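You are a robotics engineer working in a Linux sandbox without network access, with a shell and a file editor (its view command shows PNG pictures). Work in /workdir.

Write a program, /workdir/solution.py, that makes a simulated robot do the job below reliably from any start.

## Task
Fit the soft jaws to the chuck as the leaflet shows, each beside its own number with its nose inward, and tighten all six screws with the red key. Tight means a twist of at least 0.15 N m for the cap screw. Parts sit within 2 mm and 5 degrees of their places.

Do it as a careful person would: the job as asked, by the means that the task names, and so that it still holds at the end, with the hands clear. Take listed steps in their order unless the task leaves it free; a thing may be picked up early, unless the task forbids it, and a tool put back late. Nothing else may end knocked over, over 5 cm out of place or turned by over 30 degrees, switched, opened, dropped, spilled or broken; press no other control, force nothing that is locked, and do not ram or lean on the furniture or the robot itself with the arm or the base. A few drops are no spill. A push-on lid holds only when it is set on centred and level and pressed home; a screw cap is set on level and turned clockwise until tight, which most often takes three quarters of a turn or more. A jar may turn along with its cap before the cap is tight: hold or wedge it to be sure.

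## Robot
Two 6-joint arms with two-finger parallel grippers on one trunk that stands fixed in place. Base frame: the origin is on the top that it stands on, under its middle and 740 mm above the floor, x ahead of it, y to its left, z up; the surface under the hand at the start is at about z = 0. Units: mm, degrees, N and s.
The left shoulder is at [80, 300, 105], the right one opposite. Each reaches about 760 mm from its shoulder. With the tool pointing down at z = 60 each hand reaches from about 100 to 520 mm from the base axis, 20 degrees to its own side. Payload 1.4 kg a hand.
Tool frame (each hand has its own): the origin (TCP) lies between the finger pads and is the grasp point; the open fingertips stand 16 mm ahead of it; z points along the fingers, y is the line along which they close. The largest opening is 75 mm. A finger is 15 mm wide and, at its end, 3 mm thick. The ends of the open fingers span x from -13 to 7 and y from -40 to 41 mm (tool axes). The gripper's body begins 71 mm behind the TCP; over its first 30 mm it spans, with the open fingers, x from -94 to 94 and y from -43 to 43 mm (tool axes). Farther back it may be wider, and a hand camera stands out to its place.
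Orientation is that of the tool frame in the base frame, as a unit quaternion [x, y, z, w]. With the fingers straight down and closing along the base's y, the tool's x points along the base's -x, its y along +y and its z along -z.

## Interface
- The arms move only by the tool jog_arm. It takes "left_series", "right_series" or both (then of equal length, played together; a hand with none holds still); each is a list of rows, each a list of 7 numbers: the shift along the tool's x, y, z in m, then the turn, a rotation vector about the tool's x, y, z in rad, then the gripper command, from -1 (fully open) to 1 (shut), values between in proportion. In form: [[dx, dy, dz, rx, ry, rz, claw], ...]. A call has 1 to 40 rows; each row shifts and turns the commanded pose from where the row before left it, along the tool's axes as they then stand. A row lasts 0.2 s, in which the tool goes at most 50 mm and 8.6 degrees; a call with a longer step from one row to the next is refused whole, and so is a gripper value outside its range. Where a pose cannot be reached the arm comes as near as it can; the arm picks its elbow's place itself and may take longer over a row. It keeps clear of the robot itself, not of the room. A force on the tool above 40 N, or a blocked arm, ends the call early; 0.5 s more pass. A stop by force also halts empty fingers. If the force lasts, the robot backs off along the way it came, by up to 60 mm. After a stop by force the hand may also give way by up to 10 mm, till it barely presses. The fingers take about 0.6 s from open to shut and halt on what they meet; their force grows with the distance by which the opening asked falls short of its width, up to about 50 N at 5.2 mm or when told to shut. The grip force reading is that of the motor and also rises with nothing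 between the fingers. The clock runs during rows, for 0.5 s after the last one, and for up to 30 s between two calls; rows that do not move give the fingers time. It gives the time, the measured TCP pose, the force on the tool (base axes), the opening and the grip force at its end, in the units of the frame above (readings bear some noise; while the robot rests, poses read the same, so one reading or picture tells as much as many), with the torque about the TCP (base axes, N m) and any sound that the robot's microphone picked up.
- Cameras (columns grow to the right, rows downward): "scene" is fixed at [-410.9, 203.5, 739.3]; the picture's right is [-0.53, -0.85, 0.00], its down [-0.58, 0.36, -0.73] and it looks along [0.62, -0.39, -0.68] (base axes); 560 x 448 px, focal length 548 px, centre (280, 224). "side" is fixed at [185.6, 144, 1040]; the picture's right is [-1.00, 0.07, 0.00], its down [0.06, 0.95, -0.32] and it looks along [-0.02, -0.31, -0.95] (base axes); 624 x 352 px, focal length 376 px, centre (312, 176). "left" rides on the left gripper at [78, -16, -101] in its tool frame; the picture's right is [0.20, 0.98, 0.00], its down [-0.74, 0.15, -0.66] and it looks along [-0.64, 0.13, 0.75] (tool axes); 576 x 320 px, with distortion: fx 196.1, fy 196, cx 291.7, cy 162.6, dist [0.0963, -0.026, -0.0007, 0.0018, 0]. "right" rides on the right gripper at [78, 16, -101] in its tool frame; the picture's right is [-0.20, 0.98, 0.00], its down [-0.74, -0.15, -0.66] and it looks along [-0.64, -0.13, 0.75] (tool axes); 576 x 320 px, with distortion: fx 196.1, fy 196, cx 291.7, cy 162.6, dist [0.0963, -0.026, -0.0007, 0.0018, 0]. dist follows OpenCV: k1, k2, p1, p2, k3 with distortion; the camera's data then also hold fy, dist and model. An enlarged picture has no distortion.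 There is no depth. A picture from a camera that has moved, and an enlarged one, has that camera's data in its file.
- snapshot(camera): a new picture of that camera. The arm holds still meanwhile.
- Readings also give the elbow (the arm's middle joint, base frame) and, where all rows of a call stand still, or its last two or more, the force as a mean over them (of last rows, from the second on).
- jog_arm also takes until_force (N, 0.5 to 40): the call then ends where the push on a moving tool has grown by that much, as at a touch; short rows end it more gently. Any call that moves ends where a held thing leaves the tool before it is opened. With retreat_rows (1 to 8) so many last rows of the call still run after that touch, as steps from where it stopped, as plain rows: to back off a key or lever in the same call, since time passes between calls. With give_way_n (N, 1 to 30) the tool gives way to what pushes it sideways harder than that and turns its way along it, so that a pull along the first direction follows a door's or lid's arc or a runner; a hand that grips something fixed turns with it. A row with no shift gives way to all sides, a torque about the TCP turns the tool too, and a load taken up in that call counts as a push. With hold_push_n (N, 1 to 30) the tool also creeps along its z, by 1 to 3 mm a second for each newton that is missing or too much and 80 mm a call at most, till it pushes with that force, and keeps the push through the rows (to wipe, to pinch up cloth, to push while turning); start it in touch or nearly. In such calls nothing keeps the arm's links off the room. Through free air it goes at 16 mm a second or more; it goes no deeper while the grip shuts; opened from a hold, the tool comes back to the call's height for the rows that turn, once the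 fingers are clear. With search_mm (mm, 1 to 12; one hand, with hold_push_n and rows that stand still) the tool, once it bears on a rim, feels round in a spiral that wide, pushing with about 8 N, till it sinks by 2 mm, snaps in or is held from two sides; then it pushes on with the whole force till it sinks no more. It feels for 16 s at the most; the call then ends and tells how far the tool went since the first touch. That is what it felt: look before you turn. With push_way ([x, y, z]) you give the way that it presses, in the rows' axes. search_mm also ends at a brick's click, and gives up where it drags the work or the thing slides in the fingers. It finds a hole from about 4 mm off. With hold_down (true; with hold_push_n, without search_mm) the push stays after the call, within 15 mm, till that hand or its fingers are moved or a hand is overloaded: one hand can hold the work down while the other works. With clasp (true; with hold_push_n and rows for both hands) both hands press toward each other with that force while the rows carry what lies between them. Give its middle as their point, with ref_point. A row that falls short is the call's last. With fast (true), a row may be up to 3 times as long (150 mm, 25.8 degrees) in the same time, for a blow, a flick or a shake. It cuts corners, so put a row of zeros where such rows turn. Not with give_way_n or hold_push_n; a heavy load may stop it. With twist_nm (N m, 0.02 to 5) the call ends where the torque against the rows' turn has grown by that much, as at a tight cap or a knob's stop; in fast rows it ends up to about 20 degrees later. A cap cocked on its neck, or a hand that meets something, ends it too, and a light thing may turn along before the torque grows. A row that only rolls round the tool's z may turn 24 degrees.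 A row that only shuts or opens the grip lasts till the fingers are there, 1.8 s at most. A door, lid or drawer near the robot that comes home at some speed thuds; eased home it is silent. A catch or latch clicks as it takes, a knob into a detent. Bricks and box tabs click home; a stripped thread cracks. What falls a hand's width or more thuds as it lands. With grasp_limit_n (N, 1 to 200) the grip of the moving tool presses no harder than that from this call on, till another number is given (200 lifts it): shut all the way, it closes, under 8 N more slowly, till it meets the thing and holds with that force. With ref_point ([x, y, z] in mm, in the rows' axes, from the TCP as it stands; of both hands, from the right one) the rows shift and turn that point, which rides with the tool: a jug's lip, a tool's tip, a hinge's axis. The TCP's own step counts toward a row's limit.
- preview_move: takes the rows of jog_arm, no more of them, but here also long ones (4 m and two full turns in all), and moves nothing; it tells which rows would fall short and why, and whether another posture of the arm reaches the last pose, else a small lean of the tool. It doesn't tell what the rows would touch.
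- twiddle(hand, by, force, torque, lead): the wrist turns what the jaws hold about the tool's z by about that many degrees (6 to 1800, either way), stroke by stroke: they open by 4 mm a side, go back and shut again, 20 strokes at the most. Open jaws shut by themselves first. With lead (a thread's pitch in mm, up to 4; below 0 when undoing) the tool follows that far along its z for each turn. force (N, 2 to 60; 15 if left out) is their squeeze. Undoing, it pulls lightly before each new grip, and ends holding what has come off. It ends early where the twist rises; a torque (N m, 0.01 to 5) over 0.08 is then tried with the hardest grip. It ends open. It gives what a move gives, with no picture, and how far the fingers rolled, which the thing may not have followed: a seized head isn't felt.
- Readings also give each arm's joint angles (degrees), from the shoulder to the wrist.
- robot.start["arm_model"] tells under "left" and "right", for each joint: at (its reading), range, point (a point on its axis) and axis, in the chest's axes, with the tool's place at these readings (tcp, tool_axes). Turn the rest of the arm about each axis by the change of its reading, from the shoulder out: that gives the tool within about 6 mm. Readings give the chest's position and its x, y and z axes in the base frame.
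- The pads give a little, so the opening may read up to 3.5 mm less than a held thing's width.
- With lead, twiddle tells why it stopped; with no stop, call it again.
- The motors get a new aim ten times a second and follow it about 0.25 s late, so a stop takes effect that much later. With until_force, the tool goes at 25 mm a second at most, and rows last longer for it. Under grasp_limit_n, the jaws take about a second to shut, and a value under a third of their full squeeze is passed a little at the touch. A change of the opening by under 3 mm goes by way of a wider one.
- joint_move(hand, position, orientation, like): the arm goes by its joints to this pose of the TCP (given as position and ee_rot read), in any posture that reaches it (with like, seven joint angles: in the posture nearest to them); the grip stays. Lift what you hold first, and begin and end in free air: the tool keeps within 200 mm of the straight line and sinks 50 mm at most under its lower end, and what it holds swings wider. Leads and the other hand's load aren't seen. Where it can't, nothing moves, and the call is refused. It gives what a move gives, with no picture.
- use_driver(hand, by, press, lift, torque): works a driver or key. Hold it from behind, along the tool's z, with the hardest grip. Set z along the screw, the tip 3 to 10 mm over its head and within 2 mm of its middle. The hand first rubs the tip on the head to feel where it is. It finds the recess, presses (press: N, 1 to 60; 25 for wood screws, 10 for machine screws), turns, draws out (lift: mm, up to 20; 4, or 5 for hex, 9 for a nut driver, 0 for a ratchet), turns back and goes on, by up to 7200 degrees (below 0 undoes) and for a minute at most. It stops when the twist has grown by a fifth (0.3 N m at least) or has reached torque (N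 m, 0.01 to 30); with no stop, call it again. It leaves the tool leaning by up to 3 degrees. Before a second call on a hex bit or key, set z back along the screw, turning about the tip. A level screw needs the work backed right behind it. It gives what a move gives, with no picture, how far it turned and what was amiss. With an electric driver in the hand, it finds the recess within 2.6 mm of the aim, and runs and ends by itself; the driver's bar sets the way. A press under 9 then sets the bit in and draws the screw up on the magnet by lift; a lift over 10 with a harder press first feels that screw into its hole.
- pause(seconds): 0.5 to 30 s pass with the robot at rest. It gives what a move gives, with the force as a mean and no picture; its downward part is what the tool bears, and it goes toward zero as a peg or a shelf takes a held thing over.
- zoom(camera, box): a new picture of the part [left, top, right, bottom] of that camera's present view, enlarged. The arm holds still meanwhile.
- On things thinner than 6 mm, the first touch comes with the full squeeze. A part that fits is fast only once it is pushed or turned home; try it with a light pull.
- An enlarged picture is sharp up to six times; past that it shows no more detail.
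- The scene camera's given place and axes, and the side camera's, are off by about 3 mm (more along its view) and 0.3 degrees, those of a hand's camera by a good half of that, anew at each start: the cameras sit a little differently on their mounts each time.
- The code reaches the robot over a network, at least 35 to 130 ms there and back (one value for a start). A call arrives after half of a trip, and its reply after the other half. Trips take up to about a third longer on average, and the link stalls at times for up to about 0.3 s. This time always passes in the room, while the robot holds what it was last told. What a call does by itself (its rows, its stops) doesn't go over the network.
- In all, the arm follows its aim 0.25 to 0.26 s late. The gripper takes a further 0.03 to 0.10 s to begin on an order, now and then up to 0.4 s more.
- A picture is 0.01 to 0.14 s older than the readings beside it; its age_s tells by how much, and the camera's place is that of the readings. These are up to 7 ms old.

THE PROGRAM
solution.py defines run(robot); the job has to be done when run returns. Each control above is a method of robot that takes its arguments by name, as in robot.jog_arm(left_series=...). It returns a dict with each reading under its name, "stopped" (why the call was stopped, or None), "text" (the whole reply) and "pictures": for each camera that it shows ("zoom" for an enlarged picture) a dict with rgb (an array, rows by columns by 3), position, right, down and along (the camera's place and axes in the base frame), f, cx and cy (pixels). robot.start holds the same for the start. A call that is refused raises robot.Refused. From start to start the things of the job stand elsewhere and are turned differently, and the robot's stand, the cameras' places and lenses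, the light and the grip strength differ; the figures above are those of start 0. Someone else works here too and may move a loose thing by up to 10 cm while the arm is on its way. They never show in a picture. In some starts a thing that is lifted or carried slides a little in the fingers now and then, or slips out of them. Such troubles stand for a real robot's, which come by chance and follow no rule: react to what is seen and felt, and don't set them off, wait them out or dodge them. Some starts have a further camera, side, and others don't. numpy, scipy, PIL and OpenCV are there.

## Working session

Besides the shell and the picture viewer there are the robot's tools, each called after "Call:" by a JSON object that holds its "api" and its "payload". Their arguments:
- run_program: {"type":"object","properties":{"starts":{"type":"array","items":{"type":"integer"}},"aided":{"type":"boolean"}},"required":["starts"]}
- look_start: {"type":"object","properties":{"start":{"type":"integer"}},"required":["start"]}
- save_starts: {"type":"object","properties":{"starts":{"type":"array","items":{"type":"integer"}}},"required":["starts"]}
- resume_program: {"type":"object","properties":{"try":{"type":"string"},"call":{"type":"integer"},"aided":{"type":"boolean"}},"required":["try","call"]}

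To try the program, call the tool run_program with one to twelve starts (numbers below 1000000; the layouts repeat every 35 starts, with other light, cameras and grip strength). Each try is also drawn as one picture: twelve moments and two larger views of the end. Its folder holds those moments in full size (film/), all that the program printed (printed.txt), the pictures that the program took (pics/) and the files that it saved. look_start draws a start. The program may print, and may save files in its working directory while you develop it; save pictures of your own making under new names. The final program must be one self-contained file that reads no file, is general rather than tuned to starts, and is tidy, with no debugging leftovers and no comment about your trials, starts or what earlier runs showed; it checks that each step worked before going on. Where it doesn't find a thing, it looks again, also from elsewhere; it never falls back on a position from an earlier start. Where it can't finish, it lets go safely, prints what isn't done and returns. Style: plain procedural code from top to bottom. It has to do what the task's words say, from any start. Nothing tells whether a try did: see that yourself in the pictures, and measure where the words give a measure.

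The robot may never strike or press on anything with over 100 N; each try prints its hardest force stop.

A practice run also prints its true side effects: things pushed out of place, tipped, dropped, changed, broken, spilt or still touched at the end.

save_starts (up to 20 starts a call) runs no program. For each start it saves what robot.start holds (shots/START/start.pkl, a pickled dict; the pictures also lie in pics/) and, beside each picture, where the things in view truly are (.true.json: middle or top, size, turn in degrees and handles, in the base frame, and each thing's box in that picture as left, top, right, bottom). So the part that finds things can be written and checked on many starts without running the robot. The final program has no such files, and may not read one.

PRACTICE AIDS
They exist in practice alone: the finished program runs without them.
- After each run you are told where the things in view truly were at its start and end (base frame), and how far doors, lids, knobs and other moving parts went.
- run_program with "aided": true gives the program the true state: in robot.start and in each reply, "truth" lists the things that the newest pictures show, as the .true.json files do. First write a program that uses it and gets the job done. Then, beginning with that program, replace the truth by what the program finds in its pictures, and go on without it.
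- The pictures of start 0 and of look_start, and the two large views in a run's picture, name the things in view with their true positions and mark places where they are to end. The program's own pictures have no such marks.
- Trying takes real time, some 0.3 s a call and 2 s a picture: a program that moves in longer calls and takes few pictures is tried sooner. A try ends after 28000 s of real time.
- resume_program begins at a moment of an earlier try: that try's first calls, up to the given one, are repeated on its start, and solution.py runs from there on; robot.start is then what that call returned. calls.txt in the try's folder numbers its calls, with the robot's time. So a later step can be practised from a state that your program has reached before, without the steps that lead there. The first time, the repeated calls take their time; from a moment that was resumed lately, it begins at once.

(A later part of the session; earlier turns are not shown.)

```bash
cd /workdir/dev; cat m8.py
```

```text
from m7 import *

# ---------------------------------------------------------------- the jaws


UPRIGHT, ON_END = np.eye(4), frame((0, 0, 26.1), spin(1, -90 * DEG))


def jaw_grips(pose):
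    """Poses of a jaw in the tool's frame, and how awkward each is. An upright jaw is held by its sides, any other as it lies."""
    if pose[2, 2] > .9:
        yaw, tilt, x = grid((0, 180), (0, 8, -8, 16, -16, 24, -24, 32, -32, 40), (4, -8, 16))
        return inverse(frame(np.c_[x, 0 * x, 24 + 0 * x], facing(yaw, tilt))), np.abs(tilt) / 100 + np.abs(x - 4) / 50
    roll, yaw, tilt, x = grid((0, 90), (0, 180), range(0, 360, 10), (4, 14, 23))
    holds = frame(np.c_[x, 0 * x, 15 + 0 * x], spin(0, roll * DEG) @ facing(yaw, tilt)) @ frame((0, 0, -7))
    _, askew, rise = (pose @ holds)[:, 2, :3].T
    usable = (np.abs(askew) < .6) & (rise < -.45)
    return inverse(holds[usable]), ((1 + rise) / 2 + np.abs(askew) + np.abs(x - 4) / 100)[usable]


def rate_jaw_grips(arm, jaw, poses, grips):
    """The merit of each grip at each of these poses of the jaw."""
    tools, beads = (poses[:, None] @ inverse(grips)).reshape(-1, 4, 4), hand_beads(arm, 46)
    merits, lowest = np.full(len(tools), -9.), (apply(tools, beads[:, :3])[..., 2] - beads[:, 3]).min(1)
    if (lowest > 1.5).any():
        merits[lowest > 1.5] = merit(*rate_stack(arm, tools[lowest > 1.5], (0, 22, 45), 46, [jaw], -20), (12, 14))
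    return merits.reshape(len(poses), -1)


def find_jaws(right, chuck):
    """Look for the missing jaws where one was last seen, then round the chuck, with either hand. Till all are found, the hands travel high."""
    found = len(of_kind(right, "jaw")) == 3
    right.floor = right.other.floor = 60. if found else 100.
    found = found or "jaw" in right.hints and survey(right, right.hints.pop("jaw"), 200, spot_jaws, 4)
    if not found and not survey(right, chuck.pose[:3, 3], 480, spot_jaws, 9):
        park(right)
        try:
            survey(right.other, np.r_[right.other.base, 0] / 3 + [50, 0, 0], 330, spot_jaws, 7)
        finally:
            park(right.other)
    if len(of_kind(right, "jaw")) == 3:
        right.floor = right.other.floor = 60.


def take_jaw(arm, jaw, grip):
    planned, side = jaw.pose, (jaw.pose @ inverse(grip))[:3, 1]
    up = unit(UP - side * side[2])
    set_gap(arm, 46)
    travel(arm, shifted(planned @ inverse(grip), 50 * up))
    found = make_out_jaw(view(arm, box_about(middle_of(jaw), 50, -15, 15), 4), jaw, [flat(*planned[:3, 3], yaw) @ frame(R=planned[:3, :3]) for yaw in (0, -10, 10)], 25)
    if not found:
        lose(arm, jaw, "isn't where it was seen")
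    dbg("jaw hover", round(found.share, 2), found.count, between(jaw.pose, found.pose) / D6)
    jaw.pose = levelled(found.pose)
    T = jaw.pose @ inverse(grip)
    if np.linalg.norm(between(planned, jaw.pose)[3:]) > 35 * DEG or merit(*rate_stack(arm, T[None], (0, 22), 40, [jaw], -3))[0] < 0:
        raise Trouble("the jaw can't be gripped that way")
    glide(arm, shifted(T, 28 * up))
    heed(arm, .6)
    glide(arm, shifted(T, 8 * up), 6)
    glide(arm, T, 3)
    close_on(arm, jaw, jaw.pose, (22, 32))
    jaw.stood = held_pose(arm)
    glide(arm, shifted(T, 45 * UP))
    check_load(arm)
    slid = between(inverse(grip), inverse(arm.grip))
    if np.linalg.norm(slid[:3]) > 9 or np.linalg.norm(slid[3:]) > 12 * DEG:
        set_down(arm, jaw.stood)
        raise Trouble("a jaw slid in the fingers")


def plan_shift(arm, right, jaw, seat, grips, here):
    """A place for the jaw from which the right hand can take it on, and which of these grips brings it there.

    A jaw that one move can't turn upright is stood on its end first.
    """
    x, y = grid(range(120, 341, 44), range(-160, 161, 40))
    spots, others = np.c_[x, y, 0 * x], [t for t in arm.things if t is not jaw]
    spots = spots[distance(spots + 15 * UP, others) > 62]
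    spots = spots[np.argsort(np.linalg.norm(spots - (jaw.pose[:3, 3] + (200, -20, 0)) / 2, axis=1))][:14]
    for rest in (UPRIGHT, ON_END):
        later, best = jaw_grips(rest)[0], (-5., None, None)
        there = rate_jaw_grips(right, jaw, seat[None], later)[0] if rest is UPRIGHT else 2.
        for spot in spots if (np.abs((rest @ inverse(grips))[:, 2, 1]) < .5).any() else ():
            poses = frame(spot, spin(2, np.arange(0, 360, 20) * DEG)) @ rest
            put = np.minimum(rate_jaw_grips(arm, jaw, poses, grips), here) - 9 * (np.abs((rest @ inverse(grips))[:, 2, 1]) > .5)
            again = rate_jaw_grips(right, jaw, poses, later) if put.max() > -5 else put[:, :1]
            merits = np.minimum(put.max(1), again.max(1)) + np.maximum(np.minimum(again, there).max(1), 0)
            k = np.argmax(merits)
            if merits[k] > best[0]:
                best = merits[k], poses[k], grips[np.argmax(put[k])]
            if best[0] > 3:
                break
        dbg("shift", arm.hand, best[0], None if best[1] is None else (best[1][:3, 3], best[1][2, :3], yaw_of(best[1])))
        if best[1] is not None:
            return best[1:]
    raise Trouble("there is no place to turn a jaw round")


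def shift_jaw(arm, right, jaw, seat):
    """Move or turn a jaw that the right hand can't take straight to its seat."""
    grips, awkward = jaw_grips(jaw.pose)
    here = rate_jaw_grips(arm, jaw, jaw.pose[None], grips)[0] - awkward
    if here.max() < -5:
        raise Trouble("a jaw is out of reach")
    pose, grip = plan_shift(arm, right, jaw, seat, grips[here > -5], here[here > -5])
    take_jaw(arm, jaw, grip)
    set_down(arm, pose)


def check_seat(arm, chuck, jaw):
    """See that the jaw sits on its tongue; where the picture is poor, look from elsewhere."""
    miss = None
    for _ in vantages(arm, middle_of(jaw)):
        on_jaw, on_chuck = make_out_jaw(view(arm, corners(jaw), 9), jaw, [jaw.pose], 5), sight(arm, chuck, 5, of_kind(arm, "jaw"))[1]
        if on_jaw:
            miss = between(seat_of(on_chuck if on_chuck.share > .55 else chuck, jaw.number), on_jaw.pose) / [2, 1.5, 2, 3 * DEG, 3 * DEG, 3 * DEG]
            dbg("seated", round(on_jaw.share, 2), round(on_chuck.share, 2), miss * [2, 1.5, 2, 3, 3, 3])
            jaw.placed = bool(np.abs(miss).max() < 1)
            jaw.pose = seat_of(chuck, jaw.number) if jaw.placed else on_jaw.pose
            if jaw.placed:
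                return
    if miss is None:
        lose(arm, jaw, "isn't seen on its seat")
    raise Trouble("a jaw doesn't sit")


def seat_jaw(arm, chuck):
    """Lower the held jaw on to its tongue, and see that it sits."""
    jaw = arm.held
    travel(arm, shifted(seat_of(chuck, jaw.number), 25 * UP) @ inverse(arm.grip))
    check_load(arm)
    jaw.pose = held_pose(arm)
    picture, found = sight(arm, chuck, 5, of_kind(arm, "jaw"))
    dbg("chuck", round(found.share, 2), found.count, between(chuck.pose, found.pose) / D6)
    seat = seat_of(found if found.share > .6 and found.count > 50 else chuck, jaw.number)
    place, yaw = seat[:3, 3], yaw_of(seat)
    steer(arm, [station(place + z * UP, yaw) for z in (20, 14, 9)])
    settle(arm, flat(*place + 8 * UP, yaw) @ inverse(arm.grip), arm.grip[:3, 3])
    steer(arm, [station(place + z * UP, yaw, push) for z, push in ((6, 0), (4, 0), (2, 0), (0, 1), (0, 4), (0, 7), (0, 7))])
    dbg("   down", between(seat, held_pose(arm)) / D6)
    for k in range(4):
        phase = 30 * np.arange(12 * k + 1, 12 * k + 13)
        steer(arm, [station(place + polar((1.5 + k) * np.sin(a * DEG), yaw + a / 2.6), yaw + (1 + k) * np.sin(1.5 * a * DEG), 8) for a in phase])
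        dbg("   rubbed", between(seat, held_pose(arm)) / D6)
        if tip_of(arm)[2] < place[2] + 1.2:
            break
    steer(arm, [station(tip_of(arm), yaw, 1)])
    let_go(arm, 42)
    glide(arm, shifted(aimed_pose(arm), 35 * UP))
    check_seat(arm, chuck, jaw)


def plan_jaw(right, jaw, seat, noise):
    """How well the right hand can take this jaw, and how well and by which grip it can bring it straight to its seat."""
    grips, awkward = jaw_grips(jaw.pose)
    here, there = rate_jaw_grips(right, jaw, np.array([jaw.pose, seat]), grips) - awkward - right.dice.uniform(0, noise, len(grips))
    both = np.minimum(here, there if jaw.pose[2, 2] > .9 else -9)
    dbg("jaw merits", jaw.number, round(here.max(), 2), round(both.max(), 2))
    return Bag(jaw=jaw, seat=seat, pick=here.max(), direct=both.max(), grip=grips[np.argmax(both)])


def fit_a_jaw(right, chuck, failures):
    """Bring one jaw a step nearer to its seat, first any that lies astray on the chuck; after failures, in other ways."""
    if right.held:
        jaw, seat = right.held, seat_of(chuck, right.held.number)
        if failures % 3 == 2 or rate_jaw_grips(right, jaw, seat[None], right.grip[None]).max() < -5:
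            return set_down(right, plan_shift(right, right, jaw, seat, right.grip[None], 2.)[0])
        return seat_jaw(right, chuck)
    find_jaws(right, chuck)
    plans = [plan_jaw(right, jaw, seat_of(chuck, jaw.number), .3 * min(failures, 3)) for jaw in of_kind(right, "jaw") if not jaw.placed]
    if not plans:
        raise Trouble("a jaw isn't found")
    plan = max(plans, key=lambda plan: max(plan.direct, plan.pick - 4) + 6 * (plan.jaw.pose[2, 3] > 45))
    if plan.pick < -5 and failures % 2 == 0 and plan.jaw.pose[1, 3] > -100 or failures % 6 == 5:
        fetch_jaw(right.other, plan.jaw, plan.seat)
    elif plan.direct < -5:
        shift_jaw(right, right, plan.jaw, plan.seat)
    else:
        take_jaw(right, plan.jaw, plan.grip)
        seat_jaw(right, chuck)


def fetch_jaw(left, jaw, seat):
    """The left hand brings over a jaw that the right one can't take."""
    park(left.other)
    if len(left.samples) < 3:
        survey(left, jaw.pose[:3, 3], 90, lambda *_: True, 1)
        picture, found = sight(left, jaw, 45)
        dbg("left sight", found.share, found.count, between(jaw.pose, found.pose) / D6)
        if found.share > .55:
            note_sighting(left, picture, found)
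            calibrate(left, jaw, 0)
        calibrate_on(left, jaw, 0, (20, 0, 95), 6)
    try:
        shift_jaw(left, left.other, jaw, seat)
    finally:
        if left.held:
            set_down(left, jaw.stood)
        park(left)
```

```bash
cd /workdir/dev; cat m5.py
```

```text
from m4 import *

# ---------------------------------------------------------------- looking round


def wide_view(arm):
    return prepare(look(arm, box=[0, 0, *arm.size]), arm.mount)


def peaks(picture, colour, sigma, least, most=12):
    """Pixels of small patches that stand out in this colour, strongest first."""
    plane = picture.rgb.astype("f4") @ np.array(colour, "f4")
    if colour is DARK:
        plane = -60 * np.log(15 - plane)
    blob = cv2.GaussianBlur(plane, (0, 0), sigma) - cv2.GaussianBlur(plane, (0, 0), 3 * sigma)
    blob[picture.hidden > 0] = 0
    width = 2 * int(2.5 * sigma) + 1
    v, u = np.nonzero((blob >= cv2.dilate(blob, np.ones((width, width)))) & (blob > least))
    order = np.argsort(-blob[v, u])[:most]
    return np.c_[u, v][order].astype(float)


def spot_chuck(picture):
    """The best place for the chuck that pairs of coloured labels suggest: (score, pose)."""
    chuck, best = make_chuck(np.eye(4)), (0., None)
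    labels = [polar(62, 30 + 120 * k) for k in range(3)]
    spots = [at_height(picture, peaks(picture, HUES[k], 2.5, 14, 8), CHUCK_TOP) for k in range(3)]
    for k in range(3):
        known = labels[(k + 1) % 3] - labels[k]
        for a in spots[k]:
            for b in spots[(k + 1) % 3]:
                if abs(np.linalg.norm(b - a) / np.linalg.norm(known) - 1) < .25 and np.linalg.norm(a - picture.pose[:3, 3]) < 520:
                    yaw = (np.arctan2(*(b - a)[1::-1]) - np.arctan2(*known[1::-1])) / DEG
                    T = flat(*(a + b) / 2, yaw) @ frame(-labels[k] - known / 2)
                    found = fit([picture], T, chuck.outline, (20, 20, 20, 4, 4, 6), reaches=(6, 4, 2.5, 2))
                    if found.count > best[0]:
                        best = found.count, found.pose
    return best


def table_map(pictures, middle, half, step, z=0.):
    """The pictures laid on a level plane: their colours (NaN where unseen) and the plane's points."""
    axis = np.arange(-half, half + 1, step)
    points = np.stack([*np.meshgrid(middle[0] + axis, middle[1] + axis), np.full((len(axis),) * 2, z)], -1)
    layers = []
    for picture in pictures:
        X = apply(inverse(picture.pose), points)
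        layers.append(np.where(in_sight(picture, X)[..., None], sample(blurred(picture, 1.), pixels(picture, X)), np.nan))
    return np.array(layers), points


def spot_leaflet(pictures, chuck):
    """The card stands behind the chuck and faces the robot. Its foot is a long straight border between the table and white paper."""
    layers, points = table_map(pictures, chuck.pose[:2, 3], 480, 4.)
    white, n = layers.min(-1), len(points)
    seen = np.isfinite(white)
    white = (np.nansum(white, 0) / np.maximum(seen.sum(0), 1)).astype("f4")
    planes = np.dstack([white, seen.any(0).astype("f4")])
    best = (0., None)
    for yaw in np.arctan2(*chuck.pose[1::-1, 3]) / DEG + np.arange(-160, 21, 2):
        M = cv2.getRotationMatrix2D(((n - 1) / 2,) * 2, yaw, 1)
        turned = cv2.warpAffine(planes, M, (n, n))

        def mean(width, dx, dy):
            box = np.roll(cv2.blur(turned, (width, 4)), (-dy, -dx), (0, 1))
            return box[..., 0] / np.maximum(box[..., 1], .01), box[..., 1]
        (paper, a), (table, b) = mean(105, 0, 3), mean(105, 0, -2)
        score = (paper - table) * np.minimum(np.minimum(a, b) / .7, 1)
        for side in (-1, 1):
            (inner, a), (outer, b) = mean(5, side * 49, 3), mean(5, side * 57, 3)
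            score += .2 * (inner - outer) * np.minimum(a, b)
        score[:n // 2 + 20] = score[n // 2 + 90:] = score[:, :n // 2 - 75] = score[:, n // 2 + 75:] = 0
        v, u = np.unravel_index(np.argmax(score), score.shape)
        if score[v, u] > best[0]:
            best = score[v, u], flat(*chuck.pose[:2, 3], 0, yaw) @ frame((4 * (u - (n - 1) / 2), 4 * (v - (n - 1) / 2) + 96, 0))
    return best


def lookout(arm, heading, radius=180., roll=0.):
    return frame(np.r_[arm.base, 0] + polar(radius, heading, 195.), facing(heading, radius / 9 - 12) @ spin(2, roll * DEG))


def bearing_of(arm, point):
    return np.arctan2(point[1] - arm.base[1], point[0] - arm.base[0]) / DEG


def of_kind(arm, *kinds):
    return [t for t in arm.things if t.kind in kinds]


def locate(picture, thing, poses, reach, spread, level=True):
    """Search for the thing within reach (mm) of these poses, then fit it. spread as for fit."""
    scale = picture.f / np.linalg.norm(poses[0][:3, 3] - picture.pose[:3, 3])
    score, T = slide(picture, poses, thing.outline, reach * scale, level or None)
    coarse = max(4., reach * scale / 6)
    found = fit([picture], T, thing.outline, spread, reaches=(coarse, (coarse + 3) / 2, 3, 2.5, 2.5))
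    found.score = score
    return found


def viewpoints(arm, point, spot, yaws, tilts, leans, margin):
    """Free poses from which the point lies at that spot of the tool's frame, with their joint readings."""
    yaw, tilt, lean = grid(bearing_of(arm, point) + np.array(yaws), tilts, leans)
    R = facing(yaw, tilt, lean)
    poses = frame(point - R @ np.array(spot, float), R)
    spare, free = rate(arm, poses, floor=arm.floor)
    poses = poses[(spare > 3) & (free > margin)]
    return poses, joints_for(arm, poses)


def spread_out(arm, poses, q, count):
    """That many of the poses, as unlike as can be, in an order that keeps the way short."""
    chosen = [np.argmin(span(q, arm.q))]
    while len(chosen) < min(count, len(q)):
        chosen.append(np.argmax(np.min([np.linalg.norm((q - q[k]) * [1, 1.5, 1.5, 1, 1.2, .7], axis=1) for k in chosen], 0)))
    here, order = arm.q, []
    while chosen:
        order.append(chosen.pop(np.argmin(span(q[chosen], here))))
        here = q[order[-1]]
    return poses[order]


def vantages(arm, point):
    """Stay where the hand is, then take it to up to three other places from which this point shows."""
    yield
    poses, q = viewpoints(arm, point, (25, 0, 55), range(-90, 91, 15), (0, 10, 20, 30, 40), (-12, 0, 12), 10)
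    for T in spread_out(arm, poses, q, 3) if len(q) else ():
        travel(arm, T)
        yield


def sight(arm, thing, reach, hide=()):
    """Look at a thing that stands about where it is thought to be. Returns the picture and the fit."""
    picture = view(arm, outline_points(thing), 4 + reach, hide)
    return picture, locate(picture, thing, [thing.pose], reach, (reach, reach, reach, 4, 4, 5), False)


def calibrate_on(arm, thing, height, spot, count):
    point = apply(thing.pose, (0, 0, 0 if thing.kind == "chuck" else 20))
    poses, q = viewpoints(arm, point, spot, range(-105, 106, 15), (-10, 0, 10, 20, 30, 40, 50), (-25, -12, 0, 12, 25), 12)
    if len(poses) == 0:
        raise Trouble("no place to look at the " + thing.kind + " from")
    for T in spread_out(arm, poses, q, count):
        travel(arm, T)
        picture, found = sight(arm, thing, 14)
        dbg("cal", round(found.share, 2), found.count, between(thing.pose, found.pose)[:3], arm.q / DEG)
        if found.share > .55 and found.count > 70:
            note_sighting(arm, picture, found)
            calibrate(arm, thing, height)
    dbg("calibrated", len(arm.samples), arm.bias / DEG, arm.sag / DEG, between(arm.stated_mount, arm.mount) / [1, 1, 1, DEG, DEG, DEG], thing.pose[:3, 3], yaw_of(thing.pose))


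def find_chuck(arm):
    """Sweep the table with the hand's camera; find the chuck and the leaflet, and calibrate on the chuck."""
    here, pictures, chuck = true_pose(arm), [], None
    bearing, radius = bearing_of(arm, here[:3, 3]), np.linalg.norm(here[:2, 3] - arm.base)
    raised = frame(np.r_[arm.base, 0] + polar(radius - 15, bearing, max(here[2, 3], 150)), facing(bearing, 10))
    play(arm, eased(arm.aim, np.clip(joints_for(arm, np.array([raised, lookout(arm, bearing)])), LOW, HIGH), 12))
    for heading in (-45, -15, 10, 35, 60, 85):
        play(arm, eased(arm.aim, [joints_for(arm, lookout(arm, heading))], 12))
        pictures.append(wide_view(arm))
        count, T = spot_chuck(pictures[-1])
        if count > 130:
            chuck = make_chuck(T)
            picture, found = sight(arm, chuck, 5)
            note_sighting(arm, picture, found)
    if chuck is None:
        raise Trouble("the chuck isn't found")
    calibrate(arm, chuck, CHUCK_TOP)
    leaflet = make_leaflet(np.eye(4), 25)
    arm.things += [chuck, leaflet]
    for berth in (25, 8):
        for picture in pictures:
            picture.pose = true_pose(arm, picture.q) @ arm.mount
        leaflet.pose, leaflet.berth = spot_leaflet(pictures, chuck)[1], berth
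        dbg("leaflet", leaflet.pose[:2, 3], yaw_of(leaflet.pose))
        if berth == 25:
            calibrate_on(arm, chuck, CHUCK_TOP, (25, 0, 105), 9)
    arm.things.append(make_wall(chuck, leaflet))
    return chuck


def park(arm):
    """Fold the arm, then swing it away to its own side."""
    side, folded = 1 if arm.hand == "left" else -1, lookout(arm, arm.q[0] / DEG, 170)
    if side * arm.q[0] < 60 * DEG and rate(arm, folded[None], floor=arm.floor)[1][0] > 5:
        travel(arm, folded)
        play(arm, eased(arm.aim, route(arm, joints_for(arm, lookout(arm, side * 85, 170))), 12))
    travel(arm, lookout(arm, side * 100, 230))


def behind(picture, points, things):
    """Which of these points are hidden by the things."""
    eye = picture.pose[:3, 3]
    return distance(points[:, None] + np.linspace(0, 1, 80)[:, None] * (eye - points[:, None]), things).min(1) < 0


def suspects(arm, picture, spots, height, far, screens):
    """The points at this height which these pixels show, unless too far off or behind things of those kinds."""
    points = at_height(picture, spots, height)
    points = points[np.linalg.norm(points - picture.pose[:3, 3], axis=1) < far]
    return points[~behind(picture, points, of_kind(arm, "mast", "leaflet", *screens))]


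def box_about(point, half, low=0, high=0):
    return point + np.c_[tuple(grid((-half, half), (-half, half), (low, high)))]


def hue_number(colour):
    """Which of the three label colours this is most like."""
    tint = colour - colour.mean(-1, keepdims=True)
    return np.argmax(tint @ unit(np.array([[1, -.42, -.58], [.55, .4, -.95], [-1, .1, .9]])).T, -1)


def label_corners(picture, k):
    """The corners of the four-sided patches of this label colour, largest first."""
    image, groups = blurred(picture, 1.), []
    tint = np.where(hue_number(image) == k, image @ HUES[k] / (image.mean(2) + 20), 0)
    for level in .12 * 1.2 ** np.arange(14):
        for contour in cv2.findContours((tint > level).astype("u1"), cv2.RETR_LIST, cv2.CHAIN_APPROX_SIMPLE)[0]:
            hull = cv2.convexHull(contour)
            area = cv2.contourArea(hull)
            quad = cv2.approxPolyDP(hull, .03 * cv2.arcLength(hull, True), True)[:, 0] if 200 < area < 30000 else ()
            if len(quad) == 4 and cv2.contourArea(quad) > .82 * area and cv2.contourArea(contour) > .7 * area:
                alike = [group for group in groups if np.linalg.norm(group[-1].mean(0) - quad.mean(0)) < 6]
                alike[0].append(quad) if alike else groups.append([quad])
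    return sorted([group[len(group) // 2] for group in groups if len(group) > 1], key=lambda quad: -cv2.contourArea(quad))[:3]


def levelled(pose, most=7, about=(0, 0, 22)):
    """The pose turned so that a face is level, if that takes no more than so many degrees."""
    axis, middle = pose[:3, np.argmax(np.abs(pose[2, :3]))], apply(pose, about)
    bend = np.cross(axis * np.sign(axis[2]), UP)
    angle = np.arcsin(np.linalg.norm(bend))
    return frame(middle, turn(unit(bend) * angle * (angle < most * DEG))) @ frame(-middle) @ pose


def label_poses(picture, jaw):
    """Poses of the jaw that lay one of its labels, any way round, on a patch of its colour."""
    lens, poses = np.array([[picture.f, 0, picture.cx - .5], [0, picture.f, picture.cy - .5], [0, 0, 1]]), []
    for quad, (middle, u, v), k in product(label_corners(picture, jaw.number), JAW_LABELS, range(4)):
        points = middle + np.roll([u + v, u - v, -u - v, v - u], k, 0)
        _, turns, places, misses = cv2.solvePnPGeneric(points, quad.astype(float), lens, None, flags=cv2.SOLVEPNP_IPPE)
        for T in [picture.pose @ frame(p.ravel(), turn(r)) for r, p, miss in zip(turns, places, misses) if miss < 1.2 + np.ptp(quad, axis=0).max() / 50]:
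            poses += [levelled(T, 25, middle)] + [T] * int(corners(jaw, T)[:, 2].max() > 75)
    return [T for T in poses if -25 < corners(jaw, T)[:, 2].min() < 90]


def label_matches(picture, jaw, pose):
    """Whether the label that faces the camera best has this jaw's colour."""
    eye = apply(inverse(pose), picture.pose[:3, 3])
    middle, u, v = max(JAW_LABELS, key=lambda label: unit(np.cross(label[1], label[2])) @ unit(eye - label[0]))
    spots = project(picture, apply(pose, middle + .75 * np.array([u + v, u - v, -u - v, v - u])))
    return (hue_number(sample(blurred(picture, 1.), spots[None])[0]) == jaw.number).sum() > 1


def make_out_jaw(picture, jaw, poses, reach):
    """The best fit of the jaw near these poses, the other way round, or as its labels suggest; None if none is good."""
    near = locate(picture, jaw, poses, reach, (reach, reach, 10, 3, 3, 10))
    rough = [fit([picture], T, jaw.outline, (15, 15, 15, 8, 8, 8), reaches=(8, 4)) for T in label_poses(picture, jaw)]
    starts = [poses[0], near.pose @ flat(0, 0, 0, 180)] + [levelled(found.pose, 12) for found in sorted(rough, key=lambda found: -found.count)[:4]]
    fits = [near] + [fit([picture], T, jaw.outline, (15, 15, 15, 3, 3, 3), reaches=(6, 4, 2.5, 2.5)) for T in starts]
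    found = max(fits, key=lambda found: found.count * found.share)
    dbg("      jaw fits", jaw.number, [(round(f.share, 2), f.count) for f in fits], found.pose[:3, 3], found.pose[2, :3], round(yaw_of(found.pose)))
    if found.share > .62 and found.count > 45 and label_matches(picture, jaw, found.pose):
        return found


def spot_jaw(arm, picture, k):
    """Enlarge each patch of this jaw's colour, but for the chuck's own label, until one proves to be the jaw."""
    spots, label = peaks(picture, HUES[k], 2., 9, 14), apply(of_kind(arm, "chuck")[0].pose, polar(62, 30 + 120 * k))
    spots = spots[hue_number(blurred(picture, 1.)[spots[:, 1].astype(int), spots[:, 0].astype(int)]) == k]
    spots = spots[np.linalg.norm(at_height(picture, spots, CHUCK_TOP) - label, axis=1) > 18]
    for point in suspects(arm, picture, spots, 22, 560, ("block", "key", "holder", "jaw"))[:3]:
        raised = behind(picture, point[None], of_kind(arm, "chuck"))[0]
        close, jaw = view(arm, box_about(point, 55 + 25 * raised), 2), make_jaw(k, np.eye(4))
        found = make_out_jaw(close, jaw, [flat(*point[:2], 0, yaw) for yaw in range(0, 360, 12)], 26)
        if found:
            jaw.pose = levelled(found.pose)
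            middle, low = apply(jaw.pose, 20 * UP), corners(jaw)[:, 2].min()
            jaw.pose = shifted(jaw.pose, at_height(close, project(close, middle), middle[2] - low * (low < 20)) - middle)
            dbg("jaw!", k, jaw.pose[:3, 3], jaw.pose[2, :3])
            return arm.things.append(jaw)


def spot_jaws(arm, picture):
    for k in {0, 1, 2} - {jaw.number for jaw in of_kind(arm, "jaw")}:
        spot_jaw(arm, picture, k)
    return len(of_kind(arm, "jaw")) == 3


def spot_key(arm, picture):
    """Enlarge each red patch until one proves to be the key's handle, standing in its holder."""
    for point in suspects(arm, picture, peaks(picture, RED, 4., 8, 8), KEY, 750, ("chuck", "jaw"))[:3]:
        close, key, bearing = view(arm, box_about(point, 50, -80, 15), 2), make_key(np.eye(4), 36), bearing_of(arm, point)
        found = locate(close, key, [flat(*point[:2], 10, bearing + yaw) for yaw in range(-84, 90, 12)], 35, (30, 30, 3, 1.5, 1.5, 10))
        dbg("key?", point, round(found.score, 2), round(found.share, 2), found.count, found.pose[:3, 3], round(yaw_of(found.pose)))
        if found.share > .76 and found.count > 55:
            key.pose = flat(*at_height(close, project(close, apply(found.pose, (0, 0, 90))), 100)[:2], 10, yaw_of(found.pose))
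            arm.things[:] = [t for t in arm.things if t.kind != "holder"] + [key, make_holder(key)]
            return True
    return False


def spot_block(arm, picture):
    """Enlarge each wide patch of the colour of wood until one proves to be the block."""
    for point in suspects(arm, picture, peaks(picture, TAN, 11., 12, 4), BLOCK, 600, ("chuck", "jaw", "key", "holder"))[:3]:
        layers, points = table_map([picture], point, 160, 4., BLOCK)
        tan = np.nan_to_num(layers[0] @ TAN, nan=-999)
        regions = cv2.connectedComponents((tan > (tan[38:43, 38:43].max() + np.median(tan[tan > -999])) / 2).astype("u1"))[1]
        wood = points[regions == regions[38:43, 38:43].max()]
        if 4500 < 16 * len(wood) < 24000:
            close, block = view(arm, box_about(wood.mean(0), 90), 2), make_block(np.eye(4))
            found = locate(close, block, [flat(*wood.mean(0)[:2], 0, yaw) for yaw in range(0, 180, 6)], 45, (30, 30, 3, 1, 1, 10))
            dbg("block?", wood.mean(0), 16 * len(wood), round(found.score, 2), round(found.share, 2), found.count, found.pose[:3, 3], round(yaw_of(found.pose)))
            if found.share > .62 and found.count > 40:
                block.pose = flat(*at_height(close, project(close, apply(found.pose, BLOCK * UP)), BLOCK)[:2], 0, yaw_of(found.pose))
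                return arm.things.append(block)


def rests(arm, point):
    """The ways in which a screw can stand, lean or lie about this point."""
    screws, ground = [], [0.]
    for chuck in of_kind(arm, "chuck"):
        out = np.abs(apply(inverse(chuck.pose), point)[:2]).max() - 95
        ground = [0.] * int(out > -12) + [PLATE] * int(out < 12)
    for block in of_kind(arm, "block"):
        local = apply(inverse(block.pose), point)[:2]
        out = np.abs(local) - (70, 50)
        for hole in apply(block.pose, BLOCK_HOLES[np.linalg.norm(BLOCK_HOLES[:, :2] - local, axis=1) < 34]):
            screws.append(make_screw(frame([*(hole + .25 * (point - hole))[:2], PLATE]), BLOCK - PLATE))
        if abs(out.max()) < 28:
            ways = [yaw_of(block.pose) + (180 * (local[k] > 0), 270 - 180 * (local[k] < 0))[k] for k in (0, 1) if abs(out[k]) < 28]
            screws += [make_screw(flat(*point[:2], 16.5, way + more) @ frame(R=spin(1, 35 * DEG)) @ frame(-17.5 * UP)) for way in ways for more in (-20, 0, 20)]
        ground = ground * int(out.max() > -20) + [BLOCK] * int(out.max() < 5)
    for z in ground:
        screws += [make_screw(frame([*point[:2], z]))] * int(z < BLOCK)
        screws += [make_screw(flat(*point[:2], z + 5.4, yaw) @ frame(R=spin(1, 84 * DEG)) @ frame(-17.5 * UP)) for yaw in range(0, 360, 15)]
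    return screws


def screw_view(arm, point, half):
    """An enlarged picture of a screw's place, masked where the block, the chuck and its jaws stand in front."""
    picture = view(arm, box_about(point, half, -5, 5), 2, [jaw for jaw in of_kind(arm, "jaw") if jaw.placed and point[2] < CHUCK_TOP])
    if point[2] < CHUCK_TOP:
        cover(picture, apply(of_kind(arm, "chuck")[0].pose, polar(83.5, np.arange(0, 360, 10))))
    for block in of_kind(arm, "block"):
        cover(picture, apply(block.pose, np.c_[tuple(grid((-70, 70), (-50, 50), (BLOCK,)))]), 0, int(BLOCK) - 1)
    return picture


def darkness(picture, screw):
    """How bright the brighter parts of the screw's axis are, against what lies beside it."""
    rows, _, u, normal = lay_outline(picture, screw.pose, screw.outline)
    axis = apply(inverse(picture.pose) @ screw.pose, np.linspace(screw.sunk + 3, SCREW - 3, 12)[:, None] * UP)
    axis = pixels(picture, axis[in_sight(picture, axis)])
    if len(u) == 0 or len(axis) == 0:
        return 9.
    inside, beside = (sample(blurred(picture, 1.5), p[None])[0].mean(1) for p in (axis, u + 5 * normal))
    return np.percentile(inside, 80) / np.median(beside)


def make_out_screw(arm, pictures, point, reach, hunches=()):
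    """The screw, standing, leaning or lying, that best explains these pictures of the point, if any does."""
    lifted = [Bag(**{**vars(p), "rgb": 40 * np.log(25 + p.rgb.astype("f4")), "blurs": {}}) for p in pictures]
    best, screws = (.55, None), rests(arm, point) + [make_screw(s.pose, s.sunk) for s in hunches]
    for upright, views in ((True, pictures), (False, lifted)):
        guesses = []
        for screw in [s for s in screws if (s.pose[2, 2] > .99) == upright and best[0] < .85]:
            scores, poses = zip(*[slide(p, [screw.pose], screw.outline, reach * p.f / np.linalg.norm(point - p.pose[:3, 3]), True) for p in views])
            screw.pose = poses[-1]
            if screw.sunk or distance(apply(screw.pose, np.outer((3, 17, 31), UP)), of_kind(arm, "block")).min() > -3:
                guesses.append((np.mean(scores) - .015 * np.linalg.norm((poses[0] - poses[-1])[:3, 3]), screw))
        for score, screw in [guess for guess in sorted(guesses, key=lambda guess: -guess[0]) if guess[0] > .5][:1 if upright else 2]:
            middle = middle_of(screw)
            poses = [flat(*middle, yaw) @ frame(-middle) @ screw.pose for yaw in ([0] if upright else range(-9, 10, 3))]
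            found = locate(views[-1], screw, poses, 3, (1.5, 1.5, 1.5, 1, 1, 1) if upright else (1, 1, 1, 6, 4, 1))
            screw.pose = found.pose
            dbg("screw?", point, "score %.2f share %.2f n %d dark %.2f tilt %.0f sunk %d" % (score, found.share, found.count, darkness(pictures[-1], screw), np.arccos(min(1, screw.pose[2, 2])) / DEG, screw.sunk), middle_of(screw))
            if found.share > best[0] and found.count > 32 - 8 * len(pictures) and darkness(pictures[-1], screw) < 2 * found.share - .85:
                best = found.share, screw
    return best[1]


def stands_apart(picture, point):
    """Whether the dark patch at this point has lighter ground on most sides."""
    scale, image = picture.f / np.linalg.norm(point - picture.pose[:3, 3]), blurred(picture, 1.)
    light = sample(image, (project(picture, point) + polar(np.r_[0, np.full(16, 24 * scale)], 22.5 * np.arange(17))[:, :2])[None])[0].mean(1)
    return (light[1:] > 1.3 * light[0] + 3).sum() > 9


def spot_screws(arm, picture):
    """Enlarge each dark patch of about a screw's size."""
    for point in suspects(arm, picture, peaks(picture, DARK, 2.2, 12, 40), 20, 520, ("jaw", "key", "holder")):
        known = [Bag(pose=s.pose, solids=s.solids, berth=7) for s in of_kind(arm, "screw")]
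        bodies = [Bag(pose=c.pose, solids=c.solids[:1]) for c in of_kind(arm, "chuck")]
        if len(known) < 6 and 90 < np.linalg.norm(point[:2] - arm.base) < 720 and stands_apart(picture, point) and not behind(picture, point[None], known + bodies)[0]:
            screw = make_out_screw(arm, [screw_view(arm, point, 27)], point, 14)
            if screw and distance(middle_of(screw), known) > 0:
                arm.things.append(screw)
    return len(of_kind(arm, "screw")) == 6


def spot_tools(arm, picture):
    spot_jaws(arm, picture)
    if not of_kind(arm, "key"):
        spot_key(arm, picture)
    if not of_kind(arm, "block"):
        spot_block(arm, picture)
    return bool(of_kind(arm, "key") and of_kind(arm, "block"))


def survey(arm, middle, reach, spotter, stops):
    """Look over the table about a point, always from where most that is new shows, till the spotter has all it seeks."""
    off = np.c_[tuple(grid(*[np.arange(-reach, reach, 30)] * 2, (18,)))] + [*arm.dice.uniform(0, 30, 2), 0]
    points, away = off + [*middle[:2], 0], np.linalg.norm(off, axis=1) / reach
    hidden = (distance(points, arm.things) < 0) | (apply(inverse(of_kind(arm, "leaflet")[0].pose), points)[:, 1] > 60)
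    chance = np.maximum(1 - away ** 2, 0) ** 2 * ~hidden
    heading, radius, roll = grid(range(-105, 121, 15) if arm.hand == "right" else range(-130, -39, 15), (170, 240, 310, 380), range(-90, 91, 45))
    poses = lookout(arm, heading + arm.dice.uniform(-5, 5), radius, roll)
    spare, free = rate(arm, poses, floor=arm.floor)
    poses = poses[(spare > 1) & (free > 15)]
    X = apply(inverse(poses @ arm.mount), points)
    blank = prepare(Bag(rgb=np.zeros(arm.size[::-1]), pose=arm.mount, gap=arm.gap, **arm.lens), arm.mount)
    shown, q = in_sight(blank, X) & (np.linalg.norm(X, axis=2) < 460), joints_for(arm, poses)
    for _ in range(min(stops, len(poses))):
        k = np.argmax(shown @ chance / (1 + span(q, arm.q) / 400))
        travel(arm, poses[k])
        picture = wide_view(arm)
        dbg("lookout", arm.hand, poses[k][:3, 3], round(q[k, 5] / DEG), spotter.__name__, "%.1f of %.1f" % (shown[k] @ chance, chance.sum()))
        if spotter(arm, picture):
            return True
        chance[shown[k]] *= np.where(behind(picture, points[shown[k]], arm.things), .6, .12)
        shown[k] = False
    return False
```

```bash
cd /workdir/dev; cat m3.py m10.py rec.py
```

```text
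from m2 import *

# ---------------------------------------------------------------- the things of the job
# Each thing has an outline for the cameras and solids (frame, half sides, corner radius) for the planner.

CHUCK_TOP, SEAT, HOLE = 55.5, 6.5, 13.
SCREW, SHANK, KEY = 35., 27., 110.
PLATE, BLOCK = 6., 20.
BLOCK_HOLES = np.c_[tuple(grid((-45, 0, 45), (-25, 25), (BLOCK,)))]
JAW_LABELS = np.array([((0, 0, 30), (4.8, 0, 0), (0, 9.9, 0)), ((-26.1, 0, 17.3), (0, -12, 0), (0, 0, 11.8)),
                       ((0, -13.1, 16.5), (9, 0, 0), (0, 0, 8.9)), ((0, 13.1, 16.5), (-9, 0, 0), (0, 0, 8.9))])
RED, TAN = HUES[0], (.8, .2, -1)


def solid(middle, half, radius=0., R=np.eye(3)):
    return frame(middle, R), np.array(half, float), radius


def post(radius, low, high):
    return solid((0, 0, (low + high) / 2), (radius, radius, (high - low) / 2), radius)


def rod(a, b, radius):
    way = unit(b - a)
    side = unit(np.cross(way, [.3, .9, .1]))
    return solid((a + b) / 2, (radius, radius, np.linalg.norm(b - a) / 2 + radius / 2), radius, np.c_[side, np.cross(way, side), way])


def make_chuck(pose):
    rows, solids = [], [post(82.5, -CHUCK_TOP, 0), solid((0, 0, PLATE / 2 - CHUCK_TOP), (95, 95, PLATE / 2))]
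    for k in range(3):
        rows += [patch(polar(62, 30 + 120 * k), (10, 0, 0), (0, 9, 0), HUES[k]), ring(polar(58, 78 + 120 * k), 7.5, DARK),
                 ring((0, 0, -.8), 82.5, ANY, 14, 120 * k + 14, 120 * k + 106)]
        rows += [ring(polar(r, 120 * k, 8), 3.45, DARK, 10) for r in (42, 68)]
        solids.append(solid(polar(55, 120 * k, 4), (28, 13, 4), 0, spin(2, 120 * k * DEG)))
    return Bag(kind="chuck", pose=pose, outline=np.vstack(rows), solids=solids)


def seat_of(chuck, k):
    return chuck.pose @ flat(*polar(55, 120 * k, SEAT), 120 * k + 180)


def make_jaw(k, pose):
    """Its origin lies under the middle between the holes; x points to the nose."""
    rows = [ring((x, 0, 30), 8, ANY, 16) for x in (-HOLE, HOLE)] + [ring((x, 0, 3), 4.4, DARK, 10, face=-UP) for x in (-HOLE, HOLE)]
    rows += [patch(*label, HUES[k], 6 - (label[0][1] != 0)) for label in JAW_LABELS]
    rows += [patch((3.4, 0, 30), (29.6, 0, 0), (0, 13.1, 0), ANY, 8, (1, 2, 3)), segment((43, -5, 24.5), (43, 5, 24.5), (1, 0, 0), ANY, 3, UP),
             segment((43, -5, 4), (43, 5, 4), (1, 0, 0), ANY, 3, -UP)]
    for s in (-1, 1):
        rows += [segment((-26, s * 13.1, .6), (25, s * 13.1, .6), -UP, ANY, 6, (0, s, 0)),
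                 segment((-26, s * 13.1, .3), (25, s * 13.1, .3), (0, s, 0), ANY, 6, -UP),
                 segment((-26, s * 13.1, 30), (33, s * 13.1, 30), UP, ANY, 6, (0, s * .6, -.8)),
                 segment((-26.1, s * 13.1, 4), (-26.1, s * 13.1, 30), (-1, 0, 0), ANY, 5, (0, s, 0)),
                 segment((33, s * 13.1, 24.5), (43, s * 5, 24.5), (.6, s * .8, 0), ANY, 4, UP),
                 segment((33, s * 13.1, 4), (43, s * 5, 4), -UP, ANY, 4, (.4, s * .6, -.6))]
    return Bag(kind="jaw", number=k, pose=pose, placed=False, outline=np.vstack(rows), solids=[solid((3.5, 0, 15), (29.5, 13, 15)), solid((34, 0, 14.5), (9, 9, 10.5), 5)])


def screw_outline(sunk, eye):
    """A screw with its tip at the origin, of which the lowest part may be out of sight."""
    if sunk > SHANK:
        return drum(eye, 6.42, sunk, SCREW, DARK, 5, (0, 1), .15)
    shank = drum(eye, 3.93, sunk, SHANK, DARK, 14, (sunk == 0, 0), .45)
    head = drum(eye, 6.42, SHANK, SCREW, DARK, 5, (1, 1), .15)
    return np.vstack([unless_overlapped(shank, eye, in_drum(7, SHANK - .5, SCREW)), unless_overlapped(head, eye, in_drum(4.5, 0, SHANK - 1))])


def make_screw(pose, sunk=0.):
    return Bag(kind="screw", pose=pose, sunk=sunk, placed=False, tries=0, berth=-4 * (pose[2, 2] < .5),
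               outline=partial(screw_outline, sunk), solids=[post(4, 0, SHANK), post(6.5, SHANK, SCREW)])


def hex_shaft(eye, low, high):
    """The two silhouette lines of the key's shaft."""
    angles = 30 + 60 * np.arange(6)
    side = np.sign((polar(1, angles + 30) * (eye - polar(3, angles + 30))).sum(1))
    return np.vstack([segment(polar(3.45, a, low), polar(3.45, a, high), polar(1, a), ANY, 24) for a in angles[side != np.roll(side, 1)]])


def key_outline(sunk, eye):
    """The key with its tip at the origin and its handle along x. In the hand, the fingers hide a part of the handle."""
    middle, half = np.array([0, 0, KEY - 10]), np.array([39.8, 8.9, 10])

    def in_handle(P):
        return (np.abs(P - middle) < half).all(-1)
    handle = unless_overlapped(rounded_box(eye, middle, half, 6, RED, (14, 6, 6)), eye, in_drum(7.5, 79, 90))
    shown = (sunk > 0) | (handle[:, 0] < -22) | (handle[:, 2] > KEY - 8) & (handle[:, 1] * np.sign(eye[1]) < 3)
    return np.vstack([handle[shown], unless_overlapped(drum(eye, 7, 79, 90, RED, 5, (1, 0), .3), eye, in_handle),
                      unless_overlapped(hex_shaft(eye, max(sunk, 5), 79), eye, lambda P: in_handle(P) | in_drum(7.5, 79, 92)(P))])


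def make_key(pose, sunk=0.):
    return Bag(kind="key", pose=pose, outline=partial(key_outline, sunk), solids=[post(3.5, 0, 80), post(7, 80, 92), solid((0, 0, KEY - 10), (40, 9, 10))])


def make_holder(key):
    return Bag(kind="holder", pose=key.pose @ frame(-10 * UP), solids=[solid((0, 0, 22), (24, 24, 23))])


def make_block(pose):
    """The wooden block with six holes for screws."""
    rows = [patch((0, 0, BLOCK), (68.5, 0, 0), (0, 49.5, 0), TAN, 12)] + [ring(hole, 4.2, DARK, 8) for hole in BLOCK_HOLES]
    return Bag(kind="block", pose=pose, outline=np.vstack(rows), solids=[solid((0, 0, BLOCK / 2), (70, 50, BLOCK / 2))])


def make_leaflet(pose, berth):
    """A folded card that stands like a roof; its ridge runs along x."""
    return Bag(kind="leaflet", pose=pose, berth=berth, solids=[solid((0, s * 38, 130), (218, 10, 143), 0, spin(0, s * 20 * DEG)) for s in (-1, 1)])


def make_wall(chuck, leaflet):
    """The chuck's plate lies square on the bench, whose wall is behind the leaflet."""
    yaw = yaw_of(leaflet.pose) + wrap(yaw_of(chuck.pose) - yaw_of(leaflet.pose), 90)
    return Bag(kind="wall", pose=flat(*chuck.pose[:2, 3], 0, yaw), solids=[solid((0, 540, 400), (1200, 100, 400))])


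def corners(thing, pose=None):
    """Points whose hull holds the thing."""
    points = []
    for T, half, radius in thing.solids:
        a, z = grid(np.arange(22.5, 360, 45) * DEG, (-half[2], half[2]))
        out = np.c_[np.cos(a), np.sin(a)]
        points.append(apply(T, np.c_[np.sign(out) * (half[:2] - radius) + 1.08 * radius * out, z]))
    return apply(thing.pose if pose is None else pose, np.vstack(points))


def middle_of(thing):
    points = corners(thing, np.eye(4))
    return apply(thing.pose, (points.min(0) + points.max(0)) / 2)


def cover_thing(picture, thing, margin=2.):
    for part in thing.solids:
        cover(picture, corners(Bag(pose=thing.pose, solids=[part])), margin * picture.f / 150)


def view(arm, points, pad=8, hide=()):
    """An enlarged picture of these points, with the hand, its load and the given things masked."""
    picture = prepare(look(arm, points, pad), arm.mount)
    for thing in hide:
        cover_thing(picture, thing)
    return picture


def outline_points(thing):
    return apply(thing.pose, thing.outline[:, :3]) if thing.kind == "chuck" else corners(thing)


# ---------------------------------------------------------------- calibration
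# The joints read a few degrees off. Sightings of one fixed thing from many sides tell by how much.

def note_sighting(arm, picture, found):
    seen = inverse(picture.pose) @ found.pose
    tool = inverse(arm.mount @ seen)
    lever = np.block([[tool[:3, :3], np.cross(tool[:3, 3], tool[:3, :3].T).T], [np.zeros((3, 3)), tool[:3, :3]]])
    scatter = 2 * np.linalg.inv(found.information) + lever @ np.diag([.4 ** 2] * 3 + [(.15 * DEG) ** 2] * 3) @ lever.T
    arm.samples.append((picture.q, seen, np.linalg.inv(np.linalg.cholesky(scatter))))


def calibrate(arm, thing, height):
    q, seen, whiten = (np.array(a) for a in zip(*arm.samples))
    x, y = thing.pose[:2, 3]
    guess = flat(x, y, height, yaw_of(thing.pose))
    spread = np.array([.3, 1, 1.5, 3, 3, 3, .01, .3, .3, .7, .7, .01, 2, 2, 2, .3, .3, .3, 50, 50, 5, 20])

    def misses(v, lenience):
        arm.bias, arm.sag = v[:6] * DEG, v[6:12] * DEG
        arm.mount = arm.stated_mount @ nudge(np.r_[v[12:15], v[15:18] * DEG])
        thing.pose, arm.lift = guess @ flat(v[18], v[19], 0, v[21]), v[20]
        D = inverse(true_pose(arm, q) @ arm.mount @ seen) @ thing.pose
        e = np.einsum("nij,nj->ni", whiten, np.c_[D[:, :3, 3], turn_of(D[:, :3, :3])])
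        size = np.linalg.norm(e, axis=1, keepdims=True)
        return np.r_[(e / np.sqrt(1 + lenience * size ** 2)).ravel(), v / spread]
    v = np.zeros(len(spread))
    for lenience in (0, 1 / 36):
        v = least_squares(misses, v, x_scale=spread, max_nfev=20, args=(lenience,)).x
    misses(v, lenience)
from m9 import *

# ---------------------------------------------------------------- the job


def tighten_a_screw(arm, job, hole):
    """If this screw has given trouble twice, see first that it is there."""
    hole.tries += 1
    if arm.held and (hole.tries % 3 == 0 or abs(creep_of(arm)[0]) > 19):
        put_key(arm)
    if hole.tries % 3 == 0:
        check_hole(arm, hole)
    if not arm.held:
        if not of_kind(arm, "key") and not survey(arm, arm.hints.get("key", job.chuck.pose[:3, 3]), 450, spot_key, 10):
            raise Trouble("the key isn't found")
        take_key(arm, of_kind(arm, "key")[0])
        if creep_of(arm)[2] < -8:
            put_key(arm)
            raise Trouble("the key slid in the fingers")
    tighten(arm, hole)


def look_round(arm, job):
    job.chuck = find_chuck(arm)
    park(arm.other)
    survey(arm, job.chuck.pose[:3, 3], 520, spot_tools, 12)
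    find_screws(arm, job.chuck)
    find_jaws(arm, job.chuck)


def next_step(arm, job):
    """Do what is due next. Returns False when nothing is left."""
    seated = [jaw for jaw in of_kind(arm, "jaw") if jaw.placed]
    if len(seated) == 3 and not job.holes:
        job.holes = list_holes(arm, seated)
    empty, slack = [h for h in job.holes if not h.screw], [h for h in job.holes if not h.tight]
    if not job.chuck:
        look_round(arm, job)
    elif len(seated) < 3:
        fit_a_jaw(arm, job.chuck, job.failures)
    elif empty:
        set_a_screw(arm, job.chuck, empty[::-1] if job.failures % 4 > 1 else empty)
    elif slack:
        tighten_a_screw(arm, job, min(slack, key=lambda hole: hole.tries))
    elif arm.held:
        put_key(arm)
    else:
        return False
    return True


def attempt(arm, job):
    """Take the next step; after a mishap, bring the hand up. Returns False when there is no going on."""
    arm.daring = arm.other.daring = min(job.failures, 4)
    try:
        going, job.failures = next_step(arm, job), 0
    except (Trouble, arm.robot.Refused) as trouble:
        print("Trying again:", trouble)
        dbg("TROUBLE", trouble)
        job.failures += 1
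        going = job.failures < 12
        if not arm.held:
            withdraw(arm)
    return going


def begin(robot):
    right, left = make_arm(robot, "right"), make_arm(robot, "left")
    right.other, left.other = left, right
    right.things = left.things = [make_mast()]
    right.hints = left.hints = {}
    return right, Bag(chuck=None, holes=[], failures=0)


def finish(arm, job):
    """Put down what the hand still holds, and take the arm away."""
    for _ in range(3):
        try:
            if arm.held:
                {"key": put_key, "screw": lay_screw, "jaw": lambda _: set_down(arm, arm.held.stood)}[arm.held.kind](arm)
            return park(arm) if job.chuck else None
        except (Trouble, arm.robot.Refused) as trouble:
            print("Trying again:", trouble)


def report(arm, job):
    jaws = sum(jaw.placed for jaw in of_kind(arm, "jaw"))
    screws, tight = sum(bool(hole.screw) for hole in job.holes), sum(hole.tight for hole in job.holes)
    if tight == 6 and of_kind(arm, "key") and not arm.held:
        print("Done: three jaws are fitted, six screws are tight and the key is back in its holder.")
    elif tight == 6:
        print("Not done: the key isn't back in its holder.")
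    else:
        print("Not done: %d jaws aren't fitted, %d screws aren't in and %d aren't tight." % (3 - jaws, 6 - screws, 6 - tight))


def run(robot):
    arm, job = begin(robot)
    for _ in range(90):
        if not attempt(arm, job):
            break
    finish(arm, job)
    report(arm, job)
"""Development helpers: call counting, checkpoints."""
import pickle, time, copy, types, sys, traceback
from m10 import *
np.set_printoptions(precision=2,suppress=True,linewidth=200)
NOW=[0]; LOG=[]
class Counted:
    def __init__(s,robot,n=0): s.r=robot; s.n=n; s.start=robot.start; s.Refused=robot.Refused
    def __getattr__(s,name):
        f=getattr(s.r,name)
        def g(**k):
            out=f(**k); s.n+=1; s.last=out; NOW[0]=s.n
            open('trace.txt','a').write('#%d %s %s\n%s\n'%(s.n,name,{a:(len(v) if a.endswith('series') else v) for a,v in k.items()},out['text'] if name!='zoom' else ''))
            if out.get('sound') or 'sound' in out['text'] or 'heard' in out['text']: dbg('  [call %d] SOUND'%s.n,[l for l in out['text'].split('\n') if 'sound' in l or 'heard' in l])
            return out
        return g
class Pk(pickle.Pickler):
    def persistent_id(s,o): return o.__name__ if isinstance(o,types.FunctionType) and o.__name__.endswith('_outline') else None
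class Un(pickle.Unpickler):
    def persistent_load(s,n): return globals()[n]
    def find_class(s,m,n): return globals()[n] if n.endswith('_outline') else super().find_class(m,n)
def save(name,robot,arms,**state):
    for a in arms: a.robot=None; a.reading={k:v for k,v in a.reading.items() if k!='pictures'}
    with open(name+'.pkl','wb') as f: Pk(f).dump((robot.n,arms,state))
    for a in arms: a.robot=robot
def load(path,robot):
    n,arms,state=Un(open(path,'rb')).load(); r=Counted(robot,n)
    for a in arms: a.robot=r
    return r,arms,state
def pack(pic):
    p=copy.copy(pic); p.blurs={}; p.rgb=cv2.imencode(".jpg",(pic.rgb if pic.rgb.dtype=="u1" else np.clip(np.exp(pic.rgb/40)-24.5,0,255).astype("u1"))[...,::-1],[1,96,cv2.IMWRITE_JPEG_SAMPLING_FACTOR,cv2.IMWRITE_JPEG_SAMPLING_FACTOR_444])[1]; p.hidden=cv2.imencode('.png',pic.hidden)[1]; return p
def record(tag,pic,thing,pose,**more): LOG.append(dict(tag=tag,pic=pack(pic),outline=thing.outline if thing else None,pose=pose,call=NOW[0],**more))
def dump():
    with open('log.pkl','ab') as f:
        for e in LOG: Pk(f).dump(e)
    LOG.clear()
def hook():
    space=globals(); _locate,_wide=locate,wide_view
    def locate_(picture,thing,poses,*a,**k):
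        f=_locate(picture,thing,poses,*a,**k); record(thing.kind,picture,thing,f.pose.copy(),prior=poses[0].copy(),share=f.share); return f
    def wide_(arm):
        p=_wide(arm); record('wide',p,None,None); return p
    space['locate'],space['wide_view']=locate_,wide_
def drive(robot,resume=None,steps=90,until=None,prep=None,most_bad=99):
    hook(); t0=time.time(); c0=time.process_time()
    if resume: robot,(A,L),S=load('/workdir/runs/'+resume+'.pkl',robot); job=S['job']; n0=int(resume.split('/s')[-1])+1
    else: robot=Counted(robot); A,job=begin(robot); n0=0
    if prep: prep(A,job)
    bad=0
    try:
        for n in range(n0,n0+steps):
            going=attempt(A,job); bad+=job.failures>0
            save('s%d'%n,robot,[A,A.other],job=job); dump()
            dbg('== step %d call %d at %.0f s cpu %.0f sim %.0f'%(n,robot.n,time.time()-t0,time.process_time()-c0,A.reading['time']))
            if not going: finish(A,job); break
            if bad>most_bad or until and until(A,job): break
        report(A,job)
    except Exception: traceback.print_exc(file=sys.stdout)
    finally: dump()
    return A,job
```

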